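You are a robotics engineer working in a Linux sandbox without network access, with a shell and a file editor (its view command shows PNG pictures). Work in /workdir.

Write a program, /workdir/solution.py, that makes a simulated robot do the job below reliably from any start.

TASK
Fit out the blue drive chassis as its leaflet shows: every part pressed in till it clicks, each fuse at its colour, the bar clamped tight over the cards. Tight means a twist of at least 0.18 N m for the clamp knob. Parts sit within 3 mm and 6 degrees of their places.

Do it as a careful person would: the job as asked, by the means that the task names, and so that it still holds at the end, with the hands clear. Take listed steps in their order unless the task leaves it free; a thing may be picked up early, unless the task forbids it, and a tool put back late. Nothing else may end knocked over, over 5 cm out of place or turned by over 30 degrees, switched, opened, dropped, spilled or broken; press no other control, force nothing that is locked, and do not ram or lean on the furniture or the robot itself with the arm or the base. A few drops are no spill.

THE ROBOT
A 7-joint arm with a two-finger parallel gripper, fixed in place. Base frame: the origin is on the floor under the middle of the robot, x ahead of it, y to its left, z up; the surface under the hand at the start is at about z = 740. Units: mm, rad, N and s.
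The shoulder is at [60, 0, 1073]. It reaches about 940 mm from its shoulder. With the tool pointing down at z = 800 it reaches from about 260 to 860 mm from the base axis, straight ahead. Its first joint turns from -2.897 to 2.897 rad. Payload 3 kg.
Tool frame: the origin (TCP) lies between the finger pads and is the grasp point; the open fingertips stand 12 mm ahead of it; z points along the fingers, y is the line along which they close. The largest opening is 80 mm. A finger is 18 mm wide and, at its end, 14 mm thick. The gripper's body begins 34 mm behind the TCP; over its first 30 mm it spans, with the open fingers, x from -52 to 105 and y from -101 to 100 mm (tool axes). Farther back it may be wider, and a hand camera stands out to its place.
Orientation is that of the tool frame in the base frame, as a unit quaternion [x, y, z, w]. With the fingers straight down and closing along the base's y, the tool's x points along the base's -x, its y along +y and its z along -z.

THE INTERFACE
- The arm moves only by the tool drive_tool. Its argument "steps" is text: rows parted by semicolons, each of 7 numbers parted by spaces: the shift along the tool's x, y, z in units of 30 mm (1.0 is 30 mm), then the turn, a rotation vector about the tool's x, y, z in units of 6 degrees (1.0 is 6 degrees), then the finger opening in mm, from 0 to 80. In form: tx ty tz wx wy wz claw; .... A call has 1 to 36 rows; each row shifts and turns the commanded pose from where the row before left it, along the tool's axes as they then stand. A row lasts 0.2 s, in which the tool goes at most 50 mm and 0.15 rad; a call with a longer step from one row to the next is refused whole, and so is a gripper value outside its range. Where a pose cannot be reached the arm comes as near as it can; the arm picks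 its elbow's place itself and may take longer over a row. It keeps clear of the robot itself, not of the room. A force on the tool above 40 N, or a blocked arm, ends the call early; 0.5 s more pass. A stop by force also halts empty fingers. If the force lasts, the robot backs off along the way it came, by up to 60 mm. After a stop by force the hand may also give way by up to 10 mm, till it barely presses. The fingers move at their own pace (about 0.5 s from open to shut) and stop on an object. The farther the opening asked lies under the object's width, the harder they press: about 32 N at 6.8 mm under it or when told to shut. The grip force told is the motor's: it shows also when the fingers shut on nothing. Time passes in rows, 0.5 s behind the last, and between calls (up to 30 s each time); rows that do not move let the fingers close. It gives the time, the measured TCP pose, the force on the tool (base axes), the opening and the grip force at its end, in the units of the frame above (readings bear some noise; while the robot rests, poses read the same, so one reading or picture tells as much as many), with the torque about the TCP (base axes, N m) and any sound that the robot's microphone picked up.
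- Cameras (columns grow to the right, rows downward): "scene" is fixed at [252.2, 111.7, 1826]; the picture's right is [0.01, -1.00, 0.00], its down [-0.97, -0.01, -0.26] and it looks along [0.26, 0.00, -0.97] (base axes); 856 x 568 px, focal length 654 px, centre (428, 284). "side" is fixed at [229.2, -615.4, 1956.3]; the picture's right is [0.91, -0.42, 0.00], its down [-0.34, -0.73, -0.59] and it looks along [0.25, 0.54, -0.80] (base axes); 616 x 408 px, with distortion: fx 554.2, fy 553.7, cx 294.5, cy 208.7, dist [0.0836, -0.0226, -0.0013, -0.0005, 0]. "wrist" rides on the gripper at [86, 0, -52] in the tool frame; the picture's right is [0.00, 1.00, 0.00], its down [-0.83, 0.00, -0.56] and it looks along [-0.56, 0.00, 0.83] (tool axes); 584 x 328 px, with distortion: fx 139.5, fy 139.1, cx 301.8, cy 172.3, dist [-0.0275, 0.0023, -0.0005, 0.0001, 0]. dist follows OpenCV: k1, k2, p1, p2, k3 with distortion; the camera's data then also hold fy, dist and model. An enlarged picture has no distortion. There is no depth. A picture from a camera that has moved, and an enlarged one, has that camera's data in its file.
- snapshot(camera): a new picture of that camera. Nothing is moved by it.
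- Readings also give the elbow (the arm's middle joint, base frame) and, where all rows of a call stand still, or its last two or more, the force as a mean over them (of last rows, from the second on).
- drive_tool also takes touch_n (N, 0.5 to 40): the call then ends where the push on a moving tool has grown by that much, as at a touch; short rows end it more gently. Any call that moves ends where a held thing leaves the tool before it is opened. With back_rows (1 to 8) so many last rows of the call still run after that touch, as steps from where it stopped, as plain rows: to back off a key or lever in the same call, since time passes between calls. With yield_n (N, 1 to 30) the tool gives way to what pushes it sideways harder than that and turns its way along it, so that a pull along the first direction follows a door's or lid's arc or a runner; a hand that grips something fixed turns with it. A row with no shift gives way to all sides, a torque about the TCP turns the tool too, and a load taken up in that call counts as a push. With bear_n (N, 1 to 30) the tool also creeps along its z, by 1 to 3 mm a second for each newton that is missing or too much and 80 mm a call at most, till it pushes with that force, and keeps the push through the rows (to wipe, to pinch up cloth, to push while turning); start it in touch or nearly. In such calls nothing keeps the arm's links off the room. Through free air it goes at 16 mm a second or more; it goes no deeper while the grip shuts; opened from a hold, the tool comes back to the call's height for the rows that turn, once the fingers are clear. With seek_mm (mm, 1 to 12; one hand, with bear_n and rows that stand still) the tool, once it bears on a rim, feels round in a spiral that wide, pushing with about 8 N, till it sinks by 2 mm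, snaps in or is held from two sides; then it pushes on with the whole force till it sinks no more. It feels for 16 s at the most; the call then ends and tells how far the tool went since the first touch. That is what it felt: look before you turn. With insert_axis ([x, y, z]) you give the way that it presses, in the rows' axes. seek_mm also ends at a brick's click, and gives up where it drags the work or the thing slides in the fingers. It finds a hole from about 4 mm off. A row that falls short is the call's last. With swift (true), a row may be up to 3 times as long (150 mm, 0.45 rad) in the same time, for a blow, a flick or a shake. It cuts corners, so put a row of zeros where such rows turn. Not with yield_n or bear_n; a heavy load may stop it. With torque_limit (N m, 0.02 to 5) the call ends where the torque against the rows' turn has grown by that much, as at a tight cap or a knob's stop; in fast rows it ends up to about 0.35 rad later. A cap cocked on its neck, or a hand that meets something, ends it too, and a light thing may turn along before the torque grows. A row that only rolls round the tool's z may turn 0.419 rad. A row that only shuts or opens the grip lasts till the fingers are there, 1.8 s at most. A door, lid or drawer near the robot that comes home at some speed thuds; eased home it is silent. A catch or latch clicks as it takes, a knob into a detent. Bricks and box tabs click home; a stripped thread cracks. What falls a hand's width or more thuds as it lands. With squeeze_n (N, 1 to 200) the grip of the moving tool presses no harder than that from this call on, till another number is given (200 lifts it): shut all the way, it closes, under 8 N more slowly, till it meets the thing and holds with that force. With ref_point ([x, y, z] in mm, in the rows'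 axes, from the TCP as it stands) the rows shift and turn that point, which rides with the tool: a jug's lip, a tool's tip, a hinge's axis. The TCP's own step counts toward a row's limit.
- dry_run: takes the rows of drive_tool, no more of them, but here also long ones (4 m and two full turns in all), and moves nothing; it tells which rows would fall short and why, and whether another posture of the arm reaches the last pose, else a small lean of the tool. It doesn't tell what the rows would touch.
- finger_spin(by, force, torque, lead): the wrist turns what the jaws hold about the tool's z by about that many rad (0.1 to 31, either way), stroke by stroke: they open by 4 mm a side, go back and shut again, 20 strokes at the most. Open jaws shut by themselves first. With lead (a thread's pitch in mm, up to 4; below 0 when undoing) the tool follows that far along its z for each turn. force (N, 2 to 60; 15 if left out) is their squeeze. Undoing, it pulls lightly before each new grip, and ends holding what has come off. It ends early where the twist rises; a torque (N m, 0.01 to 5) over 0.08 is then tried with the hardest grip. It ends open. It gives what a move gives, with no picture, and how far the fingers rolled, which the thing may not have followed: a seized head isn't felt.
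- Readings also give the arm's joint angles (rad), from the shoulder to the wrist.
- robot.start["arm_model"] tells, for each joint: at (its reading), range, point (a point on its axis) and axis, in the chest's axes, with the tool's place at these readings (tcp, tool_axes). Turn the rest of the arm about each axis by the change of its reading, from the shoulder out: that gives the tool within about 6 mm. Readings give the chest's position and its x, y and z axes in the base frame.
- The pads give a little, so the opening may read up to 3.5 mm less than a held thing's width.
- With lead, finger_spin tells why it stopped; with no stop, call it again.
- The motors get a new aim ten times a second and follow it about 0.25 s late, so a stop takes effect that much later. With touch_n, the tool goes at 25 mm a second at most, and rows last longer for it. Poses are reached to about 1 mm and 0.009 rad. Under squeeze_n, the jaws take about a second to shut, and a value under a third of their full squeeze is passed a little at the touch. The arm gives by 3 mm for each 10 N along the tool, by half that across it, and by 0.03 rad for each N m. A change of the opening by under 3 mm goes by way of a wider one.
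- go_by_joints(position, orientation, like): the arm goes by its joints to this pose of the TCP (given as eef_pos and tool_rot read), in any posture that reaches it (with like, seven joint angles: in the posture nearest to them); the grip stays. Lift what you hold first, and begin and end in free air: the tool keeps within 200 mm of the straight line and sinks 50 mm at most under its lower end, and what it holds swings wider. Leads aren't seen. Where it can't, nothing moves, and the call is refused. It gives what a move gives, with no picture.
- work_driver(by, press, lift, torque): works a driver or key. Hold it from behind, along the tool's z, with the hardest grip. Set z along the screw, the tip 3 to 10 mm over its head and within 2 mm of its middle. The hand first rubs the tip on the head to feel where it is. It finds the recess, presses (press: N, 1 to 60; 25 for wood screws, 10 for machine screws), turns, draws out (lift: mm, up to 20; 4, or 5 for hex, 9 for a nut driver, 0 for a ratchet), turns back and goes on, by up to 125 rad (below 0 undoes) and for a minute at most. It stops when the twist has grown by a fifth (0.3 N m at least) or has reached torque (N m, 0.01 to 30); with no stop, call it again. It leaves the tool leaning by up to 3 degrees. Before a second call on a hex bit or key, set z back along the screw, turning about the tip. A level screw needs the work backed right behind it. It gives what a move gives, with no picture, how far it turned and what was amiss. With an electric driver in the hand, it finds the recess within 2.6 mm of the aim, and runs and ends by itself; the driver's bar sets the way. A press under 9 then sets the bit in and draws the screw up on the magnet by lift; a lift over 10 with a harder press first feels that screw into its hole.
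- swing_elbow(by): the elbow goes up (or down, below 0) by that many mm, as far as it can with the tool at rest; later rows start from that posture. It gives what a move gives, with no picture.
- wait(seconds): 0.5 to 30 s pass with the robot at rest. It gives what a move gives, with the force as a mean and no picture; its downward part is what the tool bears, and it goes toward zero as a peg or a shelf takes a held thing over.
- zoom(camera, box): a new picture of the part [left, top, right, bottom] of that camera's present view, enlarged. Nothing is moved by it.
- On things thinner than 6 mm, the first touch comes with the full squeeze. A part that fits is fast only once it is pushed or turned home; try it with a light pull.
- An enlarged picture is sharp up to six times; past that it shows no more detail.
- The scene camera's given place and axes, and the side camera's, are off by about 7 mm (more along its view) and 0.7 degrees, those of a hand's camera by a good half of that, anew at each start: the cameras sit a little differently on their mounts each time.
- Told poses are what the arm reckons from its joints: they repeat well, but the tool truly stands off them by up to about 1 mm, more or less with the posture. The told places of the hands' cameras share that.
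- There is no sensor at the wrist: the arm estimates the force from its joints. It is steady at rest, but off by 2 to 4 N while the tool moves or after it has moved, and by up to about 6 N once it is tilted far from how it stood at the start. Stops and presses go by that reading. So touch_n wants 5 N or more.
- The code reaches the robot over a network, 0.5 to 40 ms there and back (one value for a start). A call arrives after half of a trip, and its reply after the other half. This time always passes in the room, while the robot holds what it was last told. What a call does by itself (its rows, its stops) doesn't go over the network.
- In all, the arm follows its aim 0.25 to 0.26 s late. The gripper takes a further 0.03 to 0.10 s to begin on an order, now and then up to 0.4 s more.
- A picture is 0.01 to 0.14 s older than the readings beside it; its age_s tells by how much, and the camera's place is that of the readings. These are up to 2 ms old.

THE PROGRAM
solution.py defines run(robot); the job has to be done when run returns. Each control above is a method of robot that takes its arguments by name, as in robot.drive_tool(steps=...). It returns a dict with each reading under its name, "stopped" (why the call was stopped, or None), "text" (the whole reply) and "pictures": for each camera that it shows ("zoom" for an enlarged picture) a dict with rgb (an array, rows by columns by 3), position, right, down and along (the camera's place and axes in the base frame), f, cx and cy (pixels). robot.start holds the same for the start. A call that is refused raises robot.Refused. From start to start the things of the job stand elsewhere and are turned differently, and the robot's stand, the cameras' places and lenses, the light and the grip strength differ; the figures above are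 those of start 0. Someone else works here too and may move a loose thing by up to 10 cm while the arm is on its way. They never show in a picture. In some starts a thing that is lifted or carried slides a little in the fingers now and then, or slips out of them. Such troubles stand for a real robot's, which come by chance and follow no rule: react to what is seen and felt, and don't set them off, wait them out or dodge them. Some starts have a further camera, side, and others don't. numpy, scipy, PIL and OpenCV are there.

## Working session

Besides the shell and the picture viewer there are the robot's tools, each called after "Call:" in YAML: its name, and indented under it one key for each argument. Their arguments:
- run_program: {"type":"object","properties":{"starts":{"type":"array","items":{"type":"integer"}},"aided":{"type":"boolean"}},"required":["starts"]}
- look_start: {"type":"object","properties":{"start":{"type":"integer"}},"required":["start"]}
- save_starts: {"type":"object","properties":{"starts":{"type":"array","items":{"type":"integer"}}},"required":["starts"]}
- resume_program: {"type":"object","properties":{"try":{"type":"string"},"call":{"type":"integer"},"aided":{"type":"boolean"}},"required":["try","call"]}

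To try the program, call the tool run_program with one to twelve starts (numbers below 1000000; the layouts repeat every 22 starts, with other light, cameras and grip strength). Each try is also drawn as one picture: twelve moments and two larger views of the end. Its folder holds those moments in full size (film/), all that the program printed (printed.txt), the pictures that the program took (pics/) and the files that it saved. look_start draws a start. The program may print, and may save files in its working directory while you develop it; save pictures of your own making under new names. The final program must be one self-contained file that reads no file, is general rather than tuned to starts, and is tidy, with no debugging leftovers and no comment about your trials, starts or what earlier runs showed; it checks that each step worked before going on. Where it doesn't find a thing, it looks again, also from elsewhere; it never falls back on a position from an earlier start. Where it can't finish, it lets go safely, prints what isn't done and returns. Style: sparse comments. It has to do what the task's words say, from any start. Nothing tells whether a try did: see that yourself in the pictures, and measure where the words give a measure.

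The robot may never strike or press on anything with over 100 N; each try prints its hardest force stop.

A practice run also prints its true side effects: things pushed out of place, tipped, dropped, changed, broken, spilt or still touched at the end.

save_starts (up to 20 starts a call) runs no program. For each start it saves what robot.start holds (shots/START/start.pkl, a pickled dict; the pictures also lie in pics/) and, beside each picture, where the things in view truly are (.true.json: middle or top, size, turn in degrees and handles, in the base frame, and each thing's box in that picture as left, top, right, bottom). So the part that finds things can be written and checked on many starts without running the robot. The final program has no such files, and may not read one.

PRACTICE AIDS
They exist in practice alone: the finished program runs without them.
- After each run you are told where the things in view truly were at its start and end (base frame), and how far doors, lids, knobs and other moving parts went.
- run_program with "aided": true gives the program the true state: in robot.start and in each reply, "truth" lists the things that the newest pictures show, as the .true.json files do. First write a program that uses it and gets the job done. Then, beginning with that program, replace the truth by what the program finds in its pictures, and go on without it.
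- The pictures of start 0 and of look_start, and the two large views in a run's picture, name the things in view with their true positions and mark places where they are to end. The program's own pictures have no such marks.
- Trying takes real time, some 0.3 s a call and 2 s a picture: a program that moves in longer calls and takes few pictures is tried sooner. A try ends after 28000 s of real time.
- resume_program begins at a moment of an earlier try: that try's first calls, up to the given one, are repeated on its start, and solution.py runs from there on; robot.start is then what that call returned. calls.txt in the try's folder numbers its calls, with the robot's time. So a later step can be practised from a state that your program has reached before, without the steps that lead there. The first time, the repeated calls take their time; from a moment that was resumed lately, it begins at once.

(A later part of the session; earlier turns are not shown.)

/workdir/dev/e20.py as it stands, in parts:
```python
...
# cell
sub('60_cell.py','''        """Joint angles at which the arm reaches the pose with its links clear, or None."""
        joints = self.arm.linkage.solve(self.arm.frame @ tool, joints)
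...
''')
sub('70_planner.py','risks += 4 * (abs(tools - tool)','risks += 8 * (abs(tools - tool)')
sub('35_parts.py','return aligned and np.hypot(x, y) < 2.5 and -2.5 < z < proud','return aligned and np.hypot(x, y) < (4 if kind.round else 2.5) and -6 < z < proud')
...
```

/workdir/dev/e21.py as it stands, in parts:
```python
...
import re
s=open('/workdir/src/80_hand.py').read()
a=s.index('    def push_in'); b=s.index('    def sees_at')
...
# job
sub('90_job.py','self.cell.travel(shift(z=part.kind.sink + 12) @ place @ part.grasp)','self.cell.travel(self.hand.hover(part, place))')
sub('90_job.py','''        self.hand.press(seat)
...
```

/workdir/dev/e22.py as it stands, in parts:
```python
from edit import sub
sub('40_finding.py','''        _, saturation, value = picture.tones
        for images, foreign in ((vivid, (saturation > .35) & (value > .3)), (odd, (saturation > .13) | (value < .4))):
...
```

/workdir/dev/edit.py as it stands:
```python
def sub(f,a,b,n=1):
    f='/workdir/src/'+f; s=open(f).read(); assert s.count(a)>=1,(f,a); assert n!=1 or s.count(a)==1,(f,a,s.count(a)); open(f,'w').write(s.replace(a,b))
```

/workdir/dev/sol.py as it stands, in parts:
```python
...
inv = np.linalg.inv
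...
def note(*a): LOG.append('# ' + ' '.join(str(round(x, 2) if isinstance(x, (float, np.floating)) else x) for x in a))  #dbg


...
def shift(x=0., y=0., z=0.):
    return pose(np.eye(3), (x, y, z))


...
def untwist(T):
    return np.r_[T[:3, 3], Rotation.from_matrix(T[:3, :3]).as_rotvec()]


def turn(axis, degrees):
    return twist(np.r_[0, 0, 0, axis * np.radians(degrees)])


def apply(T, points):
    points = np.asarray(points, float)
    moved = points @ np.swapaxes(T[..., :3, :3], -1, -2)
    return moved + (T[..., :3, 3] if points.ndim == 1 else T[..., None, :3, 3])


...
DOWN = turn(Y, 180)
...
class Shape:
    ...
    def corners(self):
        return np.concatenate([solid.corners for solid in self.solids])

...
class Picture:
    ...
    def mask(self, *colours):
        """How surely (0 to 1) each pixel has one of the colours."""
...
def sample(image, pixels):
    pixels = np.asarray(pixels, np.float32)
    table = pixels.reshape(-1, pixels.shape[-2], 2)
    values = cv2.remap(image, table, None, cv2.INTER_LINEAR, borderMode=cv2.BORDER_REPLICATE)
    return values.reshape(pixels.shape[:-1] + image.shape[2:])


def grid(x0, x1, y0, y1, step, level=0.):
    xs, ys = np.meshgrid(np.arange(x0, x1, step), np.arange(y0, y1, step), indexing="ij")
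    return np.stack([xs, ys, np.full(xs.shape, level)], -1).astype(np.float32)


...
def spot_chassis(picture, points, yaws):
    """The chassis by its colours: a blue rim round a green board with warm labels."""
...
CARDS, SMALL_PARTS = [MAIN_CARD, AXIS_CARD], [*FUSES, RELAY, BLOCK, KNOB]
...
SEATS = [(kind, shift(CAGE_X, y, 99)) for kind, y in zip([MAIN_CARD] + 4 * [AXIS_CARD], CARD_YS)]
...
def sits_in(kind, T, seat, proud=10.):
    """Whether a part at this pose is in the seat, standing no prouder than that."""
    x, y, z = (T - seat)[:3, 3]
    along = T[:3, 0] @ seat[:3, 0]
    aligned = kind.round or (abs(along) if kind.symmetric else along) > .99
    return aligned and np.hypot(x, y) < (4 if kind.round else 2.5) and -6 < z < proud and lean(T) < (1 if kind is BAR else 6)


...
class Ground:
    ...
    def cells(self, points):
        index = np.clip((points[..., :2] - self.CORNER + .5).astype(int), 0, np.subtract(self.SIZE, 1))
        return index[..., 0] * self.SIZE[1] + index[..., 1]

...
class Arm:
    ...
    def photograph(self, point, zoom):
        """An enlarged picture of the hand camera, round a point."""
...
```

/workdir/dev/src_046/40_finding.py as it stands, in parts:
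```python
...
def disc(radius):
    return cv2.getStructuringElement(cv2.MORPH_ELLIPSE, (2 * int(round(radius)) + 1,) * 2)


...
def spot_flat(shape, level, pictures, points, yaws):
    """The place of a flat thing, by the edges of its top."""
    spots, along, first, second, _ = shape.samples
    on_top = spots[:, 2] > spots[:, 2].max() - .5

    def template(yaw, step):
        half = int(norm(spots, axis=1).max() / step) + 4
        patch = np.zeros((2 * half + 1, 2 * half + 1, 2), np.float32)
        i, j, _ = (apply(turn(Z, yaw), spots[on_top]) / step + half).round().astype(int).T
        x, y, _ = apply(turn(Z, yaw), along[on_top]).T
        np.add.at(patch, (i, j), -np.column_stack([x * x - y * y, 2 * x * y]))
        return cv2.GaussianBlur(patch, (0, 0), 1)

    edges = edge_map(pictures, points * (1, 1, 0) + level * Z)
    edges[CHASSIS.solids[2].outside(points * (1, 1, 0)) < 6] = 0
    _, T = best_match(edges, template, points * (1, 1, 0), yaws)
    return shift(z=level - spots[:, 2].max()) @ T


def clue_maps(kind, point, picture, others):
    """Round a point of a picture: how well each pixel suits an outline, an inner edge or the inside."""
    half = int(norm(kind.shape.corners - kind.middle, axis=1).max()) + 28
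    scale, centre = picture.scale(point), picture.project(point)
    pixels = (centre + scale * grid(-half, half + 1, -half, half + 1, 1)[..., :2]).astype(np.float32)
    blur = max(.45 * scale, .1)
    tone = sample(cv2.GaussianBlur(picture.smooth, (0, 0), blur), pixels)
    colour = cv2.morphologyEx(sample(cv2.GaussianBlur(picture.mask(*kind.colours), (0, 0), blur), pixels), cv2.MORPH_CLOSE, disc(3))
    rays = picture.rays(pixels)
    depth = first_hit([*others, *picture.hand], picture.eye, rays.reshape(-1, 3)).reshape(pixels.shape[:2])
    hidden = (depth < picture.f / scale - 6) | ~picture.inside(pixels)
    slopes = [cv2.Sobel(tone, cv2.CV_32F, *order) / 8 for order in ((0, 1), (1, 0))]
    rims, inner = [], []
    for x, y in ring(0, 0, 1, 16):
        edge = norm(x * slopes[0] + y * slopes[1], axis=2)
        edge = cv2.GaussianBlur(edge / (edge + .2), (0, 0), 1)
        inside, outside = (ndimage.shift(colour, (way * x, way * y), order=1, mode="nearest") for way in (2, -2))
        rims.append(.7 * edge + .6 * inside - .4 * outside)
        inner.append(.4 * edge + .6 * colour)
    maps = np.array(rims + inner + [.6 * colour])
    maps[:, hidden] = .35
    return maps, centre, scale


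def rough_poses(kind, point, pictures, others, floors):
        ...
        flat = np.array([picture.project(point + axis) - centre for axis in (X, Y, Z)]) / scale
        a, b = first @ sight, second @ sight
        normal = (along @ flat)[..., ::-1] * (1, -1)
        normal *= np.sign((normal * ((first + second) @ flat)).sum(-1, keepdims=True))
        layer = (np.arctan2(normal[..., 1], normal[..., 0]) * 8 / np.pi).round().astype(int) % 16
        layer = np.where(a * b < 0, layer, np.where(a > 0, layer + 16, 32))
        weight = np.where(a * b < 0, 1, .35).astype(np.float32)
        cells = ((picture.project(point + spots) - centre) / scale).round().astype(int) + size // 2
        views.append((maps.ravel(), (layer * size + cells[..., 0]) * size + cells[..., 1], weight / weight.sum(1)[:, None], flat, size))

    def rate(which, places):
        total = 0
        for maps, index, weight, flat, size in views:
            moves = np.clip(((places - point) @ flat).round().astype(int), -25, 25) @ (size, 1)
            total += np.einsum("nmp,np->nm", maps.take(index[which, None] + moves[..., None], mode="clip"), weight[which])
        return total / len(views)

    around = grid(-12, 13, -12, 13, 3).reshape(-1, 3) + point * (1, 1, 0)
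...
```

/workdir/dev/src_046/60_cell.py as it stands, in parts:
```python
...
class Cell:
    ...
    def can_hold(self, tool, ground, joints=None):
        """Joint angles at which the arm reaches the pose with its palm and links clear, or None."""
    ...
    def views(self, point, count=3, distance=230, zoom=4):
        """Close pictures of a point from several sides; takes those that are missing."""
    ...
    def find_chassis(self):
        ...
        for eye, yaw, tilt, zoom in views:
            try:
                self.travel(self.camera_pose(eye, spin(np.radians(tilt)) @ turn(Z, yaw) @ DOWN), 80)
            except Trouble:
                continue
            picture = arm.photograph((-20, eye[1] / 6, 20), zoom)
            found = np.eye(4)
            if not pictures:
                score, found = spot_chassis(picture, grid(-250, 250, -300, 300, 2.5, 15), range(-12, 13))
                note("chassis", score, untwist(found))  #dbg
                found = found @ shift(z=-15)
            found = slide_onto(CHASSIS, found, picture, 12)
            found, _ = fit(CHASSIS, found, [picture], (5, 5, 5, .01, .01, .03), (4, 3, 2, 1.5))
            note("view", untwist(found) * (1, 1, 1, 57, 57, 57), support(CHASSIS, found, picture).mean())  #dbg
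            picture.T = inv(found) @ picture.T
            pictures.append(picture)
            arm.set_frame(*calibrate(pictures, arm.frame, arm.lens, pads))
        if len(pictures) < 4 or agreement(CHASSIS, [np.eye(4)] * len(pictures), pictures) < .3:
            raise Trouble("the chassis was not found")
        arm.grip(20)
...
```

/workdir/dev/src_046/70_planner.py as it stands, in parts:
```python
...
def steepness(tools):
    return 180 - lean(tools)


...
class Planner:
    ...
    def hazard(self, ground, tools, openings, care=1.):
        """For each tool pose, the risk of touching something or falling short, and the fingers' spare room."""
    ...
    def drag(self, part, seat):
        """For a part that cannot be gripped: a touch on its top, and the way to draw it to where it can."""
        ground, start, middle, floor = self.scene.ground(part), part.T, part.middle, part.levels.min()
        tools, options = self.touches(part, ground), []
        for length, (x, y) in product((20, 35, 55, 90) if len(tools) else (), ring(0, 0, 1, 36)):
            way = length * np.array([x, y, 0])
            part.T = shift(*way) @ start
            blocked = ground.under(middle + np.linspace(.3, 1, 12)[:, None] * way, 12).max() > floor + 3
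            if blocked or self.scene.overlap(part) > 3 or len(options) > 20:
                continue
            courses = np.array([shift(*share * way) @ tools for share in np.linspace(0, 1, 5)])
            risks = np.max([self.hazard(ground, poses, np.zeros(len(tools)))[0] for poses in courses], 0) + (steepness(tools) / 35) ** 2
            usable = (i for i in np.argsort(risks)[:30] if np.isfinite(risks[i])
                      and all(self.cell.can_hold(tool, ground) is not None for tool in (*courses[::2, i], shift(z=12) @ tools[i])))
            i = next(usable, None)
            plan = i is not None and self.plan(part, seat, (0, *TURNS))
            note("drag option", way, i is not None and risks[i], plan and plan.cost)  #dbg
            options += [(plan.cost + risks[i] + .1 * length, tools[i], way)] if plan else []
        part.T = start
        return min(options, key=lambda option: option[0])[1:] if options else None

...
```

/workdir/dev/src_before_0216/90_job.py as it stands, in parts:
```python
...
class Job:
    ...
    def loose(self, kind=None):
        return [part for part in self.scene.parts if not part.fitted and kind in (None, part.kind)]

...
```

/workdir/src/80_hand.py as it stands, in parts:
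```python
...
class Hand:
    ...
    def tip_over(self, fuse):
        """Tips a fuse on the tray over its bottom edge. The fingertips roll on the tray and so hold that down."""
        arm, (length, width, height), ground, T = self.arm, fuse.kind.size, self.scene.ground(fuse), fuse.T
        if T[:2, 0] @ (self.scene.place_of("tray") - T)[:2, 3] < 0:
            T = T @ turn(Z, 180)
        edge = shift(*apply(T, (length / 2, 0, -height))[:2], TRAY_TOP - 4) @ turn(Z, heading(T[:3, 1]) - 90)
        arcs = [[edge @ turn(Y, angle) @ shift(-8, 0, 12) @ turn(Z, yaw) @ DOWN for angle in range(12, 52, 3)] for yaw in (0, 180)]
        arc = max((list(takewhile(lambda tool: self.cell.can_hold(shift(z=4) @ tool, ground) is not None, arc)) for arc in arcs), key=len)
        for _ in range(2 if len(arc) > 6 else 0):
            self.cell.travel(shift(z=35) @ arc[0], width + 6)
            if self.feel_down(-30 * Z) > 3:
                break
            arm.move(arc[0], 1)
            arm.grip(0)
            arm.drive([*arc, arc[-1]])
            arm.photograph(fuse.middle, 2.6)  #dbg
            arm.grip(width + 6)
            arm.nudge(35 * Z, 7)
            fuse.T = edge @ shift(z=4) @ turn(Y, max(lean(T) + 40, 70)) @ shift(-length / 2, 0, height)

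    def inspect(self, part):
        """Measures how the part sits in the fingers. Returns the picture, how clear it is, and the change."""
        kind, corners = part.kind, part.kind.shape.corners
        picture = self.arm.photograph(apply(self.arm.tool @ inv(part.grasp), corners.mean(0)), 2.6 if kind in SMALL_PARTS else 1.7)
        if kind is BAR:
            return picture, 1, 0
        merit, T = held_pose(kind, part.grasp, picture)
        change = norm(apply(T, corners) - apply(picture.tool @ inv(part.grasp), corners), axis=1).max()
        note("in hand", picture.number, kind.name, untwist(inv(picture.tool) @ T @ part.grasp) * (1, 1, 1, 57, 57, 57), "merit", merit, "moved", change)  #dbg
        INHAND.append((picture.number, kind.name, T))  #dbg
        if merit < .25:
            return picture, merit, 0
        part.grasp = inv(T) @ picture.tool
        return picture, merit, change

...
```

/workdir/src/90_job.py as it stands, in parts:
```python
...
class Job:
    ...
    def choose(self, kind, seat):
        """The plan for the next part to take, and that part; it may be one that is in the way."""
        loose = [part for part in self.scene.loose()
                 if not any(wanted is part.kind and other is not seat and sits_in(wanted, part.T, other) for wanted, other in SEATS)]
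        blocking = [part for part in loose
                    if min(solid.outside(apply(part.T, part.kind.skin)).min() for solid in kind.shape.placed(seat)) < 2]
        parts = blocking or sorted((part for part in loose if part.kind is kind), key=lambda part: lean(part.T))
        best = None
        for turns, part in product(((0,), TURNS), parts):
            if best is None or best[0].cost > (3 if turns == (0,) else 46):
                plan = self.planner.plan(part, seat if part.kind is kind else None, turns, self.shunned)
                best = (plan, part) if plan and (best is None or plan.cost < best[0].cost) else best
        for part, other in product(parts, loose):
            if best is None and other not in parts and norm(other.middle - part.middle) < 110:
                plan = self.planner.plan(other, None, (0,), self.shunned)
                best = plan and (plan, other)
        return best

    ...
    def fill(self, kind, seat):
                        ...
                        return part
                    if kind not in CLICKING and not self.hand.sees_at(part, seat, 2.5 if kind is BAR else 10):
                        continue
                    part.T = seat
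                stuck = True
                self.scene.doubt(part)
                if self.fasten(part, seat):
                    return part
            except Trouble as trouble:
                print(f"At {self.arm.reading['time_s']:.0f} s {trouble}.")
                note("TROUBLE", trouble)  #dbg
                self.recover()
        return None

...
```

```bash
cd /workdir && python3 - <<'EOF'
import sys; sys.path.insert(0,'dev')
from edit import sub
sub('40_finding.py', "spots, along, first, second, _ = shape.samples\n    on_top", "spots, along, *_ = shape.samples\n    on_top")
sub('40_finding.py', """        colour = cv2""" if False else """    colour = cv2.morphologyEx(sample(cv2.GaussianBlur(picture.mask(*kind.colours), (0, 0), blur), pixels), cv2.MORPH_CLOSE, disc(3))
""", """    colour = sample(cv2.GaussianBlur(picture.mask(*kind.colours), (0, 0), blur), pixels)
    colour = cv2.morphologyEx(colour, cv2.MORPH_CLOSE, disc(3))
""")
sub('40_finding.py', """        views.append((maps.ravel(), (layer * size + cells[..., 0]) * size + cells[..., 1], weight / weight.sum(1)[:, None], flat, size))
""", """        index = (layer * size + cells[..., 0]) * size + cells[..., 1]
        views.append((maps.ravel(), index, weight / weight.sum(1)[:, None], flat, size))
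""")
sub('60_cell.py', """                score, found = spot_chassis(picture, grid(-250, 250, -300, 300, 2.5, 15), range(-12, 13))
                note("chassis", score, untwist(found))  #dbg
                found = found @ shift(z=-15)
""", """                found = spot_chassis(picture, grid(-250, 250, -300, 300, 2.5, 15), range(-12, 13))[1] @ shift(z=-15)
""")
sub('70_planner.py', """            risks = np.max([self.hazard(ground, poses, np.zeros(len(tools)))[0] for poses in courses], 0) + (steepness(tools) / 35) ** 2
            usable = (i for i in np.argsort(risks)[:30] if np.isfinite(risks[i])
                      and all(self.cell.can_hold(tool, ground) is not None for tool in (*courses[::2, i], shift(z=12) @ tools[i])))
""", """            risks = np.max([self.hazard(ground, poses, np.zeros(len(tools)))[0] for poses in courses], 0)
            risks += (steepness(tools) / 35) ** 2
            usable = (i for i in np.argsort(risks)[:30] if np.isfinite(risks[i]) and all(
                self.cell.can_hold(tool, ground) is not None for tool in (*courses[::2, i], shift(z=12) @ tools[i])))
""")
sub('80_hand.py', """        arcs = [[edge @ turn(Y, angle) @ shift(-8, 0, 12) @ turn(Z, yaw) @ DOWN for angle in range(12, 52, 3)] for yaw in (0, 180)]
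        arc = max((list(takewhile(lambda tool: self.cell.can_hold(shift(z=4) @ tool, ground) is not None, arc)) for arc in arcs), key=len)
""", """        holds = [shift(-8, 0, 12) @ turn(Z, yaw) @ DOWN for yaw in (0, 180)]
        arcs = [takewhile(lambda tool: self.cell.can_hold(shift(z=4) @ tool, ground) is not None,
                          [edge @ turn(Y, angle) @ hold for angle in range(12, 52, 3)]) for hold in holds]
        arc = max(map(list, arcs), key=len)
""")
sub('80_hand.py', """        picture = self.arm.photograph(apply(self.arm.tool @ inv(part.grasp), corners.mean(0)), 2.6 if kind in SMALL_PARTS else 1.7)
""", """        middle = apply(self.arm.tool @ inv(part.grasp), corners.mean(0))
        picture = self.arm.photograph(middle, 2.6 if kind in SMALL_PARTS else 1.7)
""")
sub('90_job.py', """        loose = [part for part in self.scene.loose()
                 if not any(wanted is part.kind and other is not seat and sits_in(wanted, part.T, other) for wanted, other in SEATS)]
""", """        loose = [part for part in self.scene.loose() if not any(
            wanted is part.kind and other is not seat and sits_in(wanted, part.T, other) for wanted, other in SEATS)]
""")
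sub('90_job.py', """            except Trouble as trouble:
                print(f"At {self""", """            except (Trouble, ValueError) as trouble:
                if not isinstance(trouble, Trouble): traceback.print_exc()  #dbg
                print(f"At {self""")
sub('90_job.py', """    except Trouble as trouble:
        print(f"Stopped: {trouble}.")
    except Exception: traceback.print_exc()  #dbg
""", """    except Exception as trouble:
        traceback.print_exc()  #dbg
        print(f"Stopped: {trouble}.")
""")
EOF
./build.sh && ./build.sh dev && cp -r src dev/src_051
```

```text
2607 solution.py
2652 solution.py
```

Call:
run_program:
  starts: [110,112,113,114]

```text
start 110: the program ran to its end; ended at 1492 s after 1002 calls; force stops 0; side effects: none; picture: runs/051_start110/film.png
truly, at the start (base frame, mm): retaining bar middle [558.0, 133.0, 756.0], turned -96.0 degrees; main card middle [720.0, 391.0, 788.0], turned -114.0 degrees; axis card middle [743.0, 443.0, 788.0], turned -114.0 degrees; axis card middle [694.0, 333.0, 788.0], turned -114.0 degrees; axis card middle [731.0, 415.0, 788.0], turned -114.0 degrees; axis card middle [706.0, 361.0, 788.0], turned -114.0 degrees; yellow fuse middle [610.0, -140.0, 763.0], turned -90.0 degrees; green fuse middle [674.0, -254.0, 744.0], turned 109.0 degrees; orange fuse middle [610.0, -94.0, 763.0], turned -90.0 degrees; relay middle [439.0, 80.0, 758.0], turned 102.0 degrees; relay middle [826.0, -104.0, 754.0], turned 121.0 degrees; terminal block middle [845.0, -182.0, 754.0], turned 106.0 degrees; terminal block middle [502.0, 15.0, 754.0], turned 109.0 degrees; terminal block middle [485.0, -82.0, 754.0], turned 175.0 degrees; terminal block middle [527.0, -48.0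, 754.0], turned 180.0 degrees; clamp knob middle [533.0, 450.0, 748.0], turned -83.0 degrees
truly, at the end (base frame, mm): retaining bar middle [751.0, 125.0, 844.0], turned 90.0 degrees; main card middle [751.0, 189.0, 797.0], turned -90.0 degrees; axis card middle [750.0, 58.0, 798.0], turned -90.0 degrees; axis card middle [750.0, 154.0, 798.0], turned -90.0 degrees; axis card middle [750.0, 91.0, 797.0], turned -90.0 degrees; axis card middle [750.0, 122.0, 797.0], turned -90.0 degrees; yellow fuse middle [653.0, 250.0, 769.0], turned 90.0 degrees; green fuse middle [653.0, 223.0, 770.0], turned 90.0 degrees; orange fuse middle [653.0, 196.0, 769.0], turned 90.0 degrees; relay middle [653.0, 158.0, 772.0], turned 90.0 degrees; relay middle [653.0, 114.0, 772.0], turned 90.0 degrees; terminal block middle [652.0, -4.0, 768.0], turned -90.0 degrees; terminal block middle [652.0, 77.0, 768.0], turned 90.0 degrees; terminal block middle [652.0, 23.0, 768.0], turned 90.0 degrees; terminal block middle [652.0, 50.0, 768.0], turned 89.0 degrees; clamp knob middle [750.0, 13.0, 856.0], turned 70.0 degrees
At 424 s the green fuse did not sit in the fingers as expected.
At 519 s the relay did not sit in the fingers as expected.
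The chassis is fitted out.
cpu 84 MB 906

start 112: the program ran to its end; ended at 1385 s after 899 calls; force stops 0; side effects: none; picture: runs/051_start112/film.png
truly, at the start (base frame, mm): retaining bar middle [541.0, 241.0, 756.0], turned -74.0 degrees; main card middle [673.0, 552.0, 788.0], turned -102.0 degrees; axis card middle [685.0, 608.0, 788.0], turned -102.0 degrees; axis card middle [660.0, 491.0, 788.0], turned -102.0 degrees; axis card middle [679.0, 579.0, 788.0], turned -102.0 degrees; axis card middle [666.0, 520.0, 788.0], turned -102.0 degrees; yellow fuse middle [610.0, 10.0, 763.0], turned -90.0 degrees; green fuse middle [517.0, -86.0, 744.0], turned 7.0 degrees; orange fuse middle [610.0, 56.0, 763.0], turned -90.0 degrees; relay middle [726.0, -106.0, 758.0], turned 61.0 degrees; relay middle [930.0, -45.0, 758.0], turned 110.0 degrees; terminal block middle [484.0, -29.0, 754.0], turned 108.0 degrees; terminal block middle [819.0, 26.0, 754.0], turned -46.0 degrees; terminal block middle [677.0, 105.0, 754.0], turned 34.0 degrees; terminal block middle [940.0, 13.0, 754.0], turned -79.0 degrees; clamp knob middle [437.0, 452.0, 748.0], turned 118.0 degrees
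truly, at the end (base frame, mm): retaining bar middle [750.0, 275.0, 844.0], turned 90.0 degrees; main card middle [750.0, 339.0, 797.0], turned -90.0 degrees; axis card middle [750.0, 208.0, 797.0], turned -90.0 degrees; axis card middle [750.0, 305.0, 797.0], turned -90.0 degrees; axis card middle [750.0, 241.0, 797.0], turned -90.0 degrees; axis card middle [750.0, 273.0, 797.0], turned -90.0 degrees; yellow fuse middle [652.0, 400.0, 770.0], turned -90.0 degrees; green fuse middle [652.0, 373.0, 770.0], turned -90.0 degrees; orange fuse middle [651.0, 346.0, 769.0], turned 90.0 degrees; relay middle [652.0, 308.0, 771.0], turned -90.0 degrees; relay middle [653.0, 264.0, 771.0], turned -90.0 degrees; terminal block middle [652.0, 173.0, 768.0], turned -91.0 degrees; terminal block middle [652.0, 227.0, 768.0], turned -90.0 degrees; terminal block middle [652.0, 200.0, 768.0], turned -90.0 degrees; terminal block middle [652.0, 146.0, 768.0], turned 90.0 degrees; clamp knob middle [750.0, 387.0, 856.0], turned -130.0 degrees
At 606 s the relay slipped out of the fingers.
At 684 s the relay slipped out of the fingers.
At 829 s the terminal block did not sit in the fingers as expected.
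The chassis is fitted out.
cpu 79 MB 979

start 113: the program ran to its end; ended at 1448 s after 967 calls; force stops 0; side effects: none; picture: runs/051_start113/film.png
truly, at the start (base frame, mm): retaining bar middle [567.0, 56.0, 756.0], turned -91.0 degrees; main card middle [646.0, 331.0, 788.0], turned -78.0 degrees; axis card middle [634.0, 387.0, 788.0], turned -78.0 degrees; axis card middle [659.0, 269.0, 788.0], turned -78.0 degrees; axis card middle [640.0, 357.0, 788.0], turned -78.0 degrees; axis card middle [653.0, 299.0, 788.0], turned -78.0 degrees; yellow fuse middle [610.0, -190.0, 763.0], turned -90.0 degrees; green fuse middle [632.0, -294.0, 744.0], turned 103.0 degrees; orange fuse middle [648.0, -94.0, 744.0], turned 171.0 degrees; relay middle [842.0, -320.0, 758.0], turned 115.0 degrees; relay middle [722.0, -319.0, 758.0], turned -12.0 degrees; terminal block middle [500.0, 128.0, 754.0], turned -121.0 degrees; terminal block middle [479.0, 26.0, 754.0], turned 175.0 degrees; terminal block middle [824.0, -177.0, 754.0], turned -178.0 degrees; terminal block middle [437.0, 44.0, 754.0], turned 91.0 degrees; clamp knob middle [841.0, 385.0, 748.0], turned -13.0 degrees
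truly, at the end (base frame, mm): retaining bar middle [751.0, 75.0, 844.0], turned -90.0 degrees; main card middle [750.0, 139.0, 797.0], turned -90.0 degrees; axis card middle [751.0, 40.0, 797.0], turned -90.0 degrees; axis card middle [751.0, 72.0, 797.0], turned -90.0 degrees; axis card middle [751.0, 9.0, 797.0], turned -90.0 degrees; axis card middle [751.0, 104.0, 797.0], turned -90.0 degrees; yellow fuse middle [653.0, 200.0, 770.0], turned 90.0 degrees; green fuse middle [653.0, 173.0, 770.0], turned 90.0 degrees; orange fuse middle [653.0, 146.0, 770.0], turned 90.0 degrees; relay middle [652.0, 64.0, 772.0], turned 90.0 degrees; relay middle [653.0, 108.0, 771.0], turned 90.0 degrees; terminal block middle [652.0, -27.0, 768.0], turned 91.0 degrees; terminal block middle [652.0, 27.0, 768.0], turned 90.0 degrees; terminal block middle [652.0, 0.0, 768.0], turned 90.0 degrees; terminal block middle [652.0, -54.0, 768.0], turned -90.0 degrees; clamp knob middle [750.0, -37.0, 856.0], turned 15.0 degrees
The chassis is fitted out.
cpu 80 MB 981

start 114: the program ran to its end; ended at 966 s after 737 calls; force stops 0; side effects: none; picture: runs/051_start114/film.png
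truly, at the start (base frame, mm): retaining bar middle [537.0, 170.0, 756.0], turned -94.0 degrees; main card middle [732.0, 389.0, 788.0], turned -119.0 degrees; axis card middle [760.0, 440.0, 788.0], turned -119.0 degrees; axis card middle [702.0, 335.0, 788.0], turned -119.0 degrees; axis card middle [745.0, 413.0, 788.0], turned -119.0 degrees; axis card middle [716.0, 361.0, 788.0], turned -119.0 degrees; yellow fuse middle [610.0, -140.0, 763.0], turned -90.0 degrees; green fuse middle [610.0, -186.0, 763.0], turned -90.0 degrees; orange fuse middle [550.0, -35.0, 744.0], turned 151.0 degrees; relay middle [587.0, -264.0, 758.0], turned 16.0 degrees; relay middle [486.0, -191.0, 758.0], turned -116.0 degrees; terminal block middle [768.0, -249.0, 754.0], turned 137.0 degrees; terminal block middle [742.0, -45.0, 755.0], turned 108.0 degrees; terminal block middle [646.0, -44.0, 754.0], turned -1.0 degrees; terminal block middle [449.0, 67.0, 754.0], turned -54.0 degrees; clamp knob middle [604.0, 442.0, 748.0], turned 80.0 degrees
truly, at the end (base frame, mm): retaining bar middle [537.0, 170.0, 756.0], turned -94.0 degrees; main card middle [750.0, 190.0, 797.0], turned -90.0 degrees; axis card middle [750.0, 91.0, 798.0], turned -90.0 degrees; axis card middle [750.0, 123.0, 797.0], turned -90.0 degrees; axis card middle [769.0, 316.0, 782.0], turned -174.0 degrees; axis card middle [750.0, 155.0, 797.0], turned -90.0 degrees; yellow fuse middle [653.0, 250.0, 770.0], turned -90.0 degrees; green fuse middle [653.0, 223.0, 770.0], turned 90.0 degrees; orange fuse middle [652.0, 196.0, 769.0], turned 90.0 degrees; relay middle [652.0, 159.0, 772.0], turned -90.0 degrees; relay middle [653.0, 114.0, 772.0], turned -90.0 degrees; terminal block middle [652.0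, -4.0, 768.0], turned 90.0 degrees; terminal block middle [652.0, 50.0, 768.0], turned 90.0 degrees; terminal block middle [652.0, 77.0, 768.0], turned -90.0 degrees; terminal block middle [652.0, 23.0, 768.0], turned 90.0 degrees; clamp knob middle [604.0, 442.0, 748.0], turned 80.0 degrees
At 248 s the fingers did not get hold of the axis card.
At 355 s the axis card slipped out of the fingers.
At 740 s the terminal block slipped out of the fingers.
Not fitted: axis card, bar, knob, knob.
cpu 99 MB 951
```

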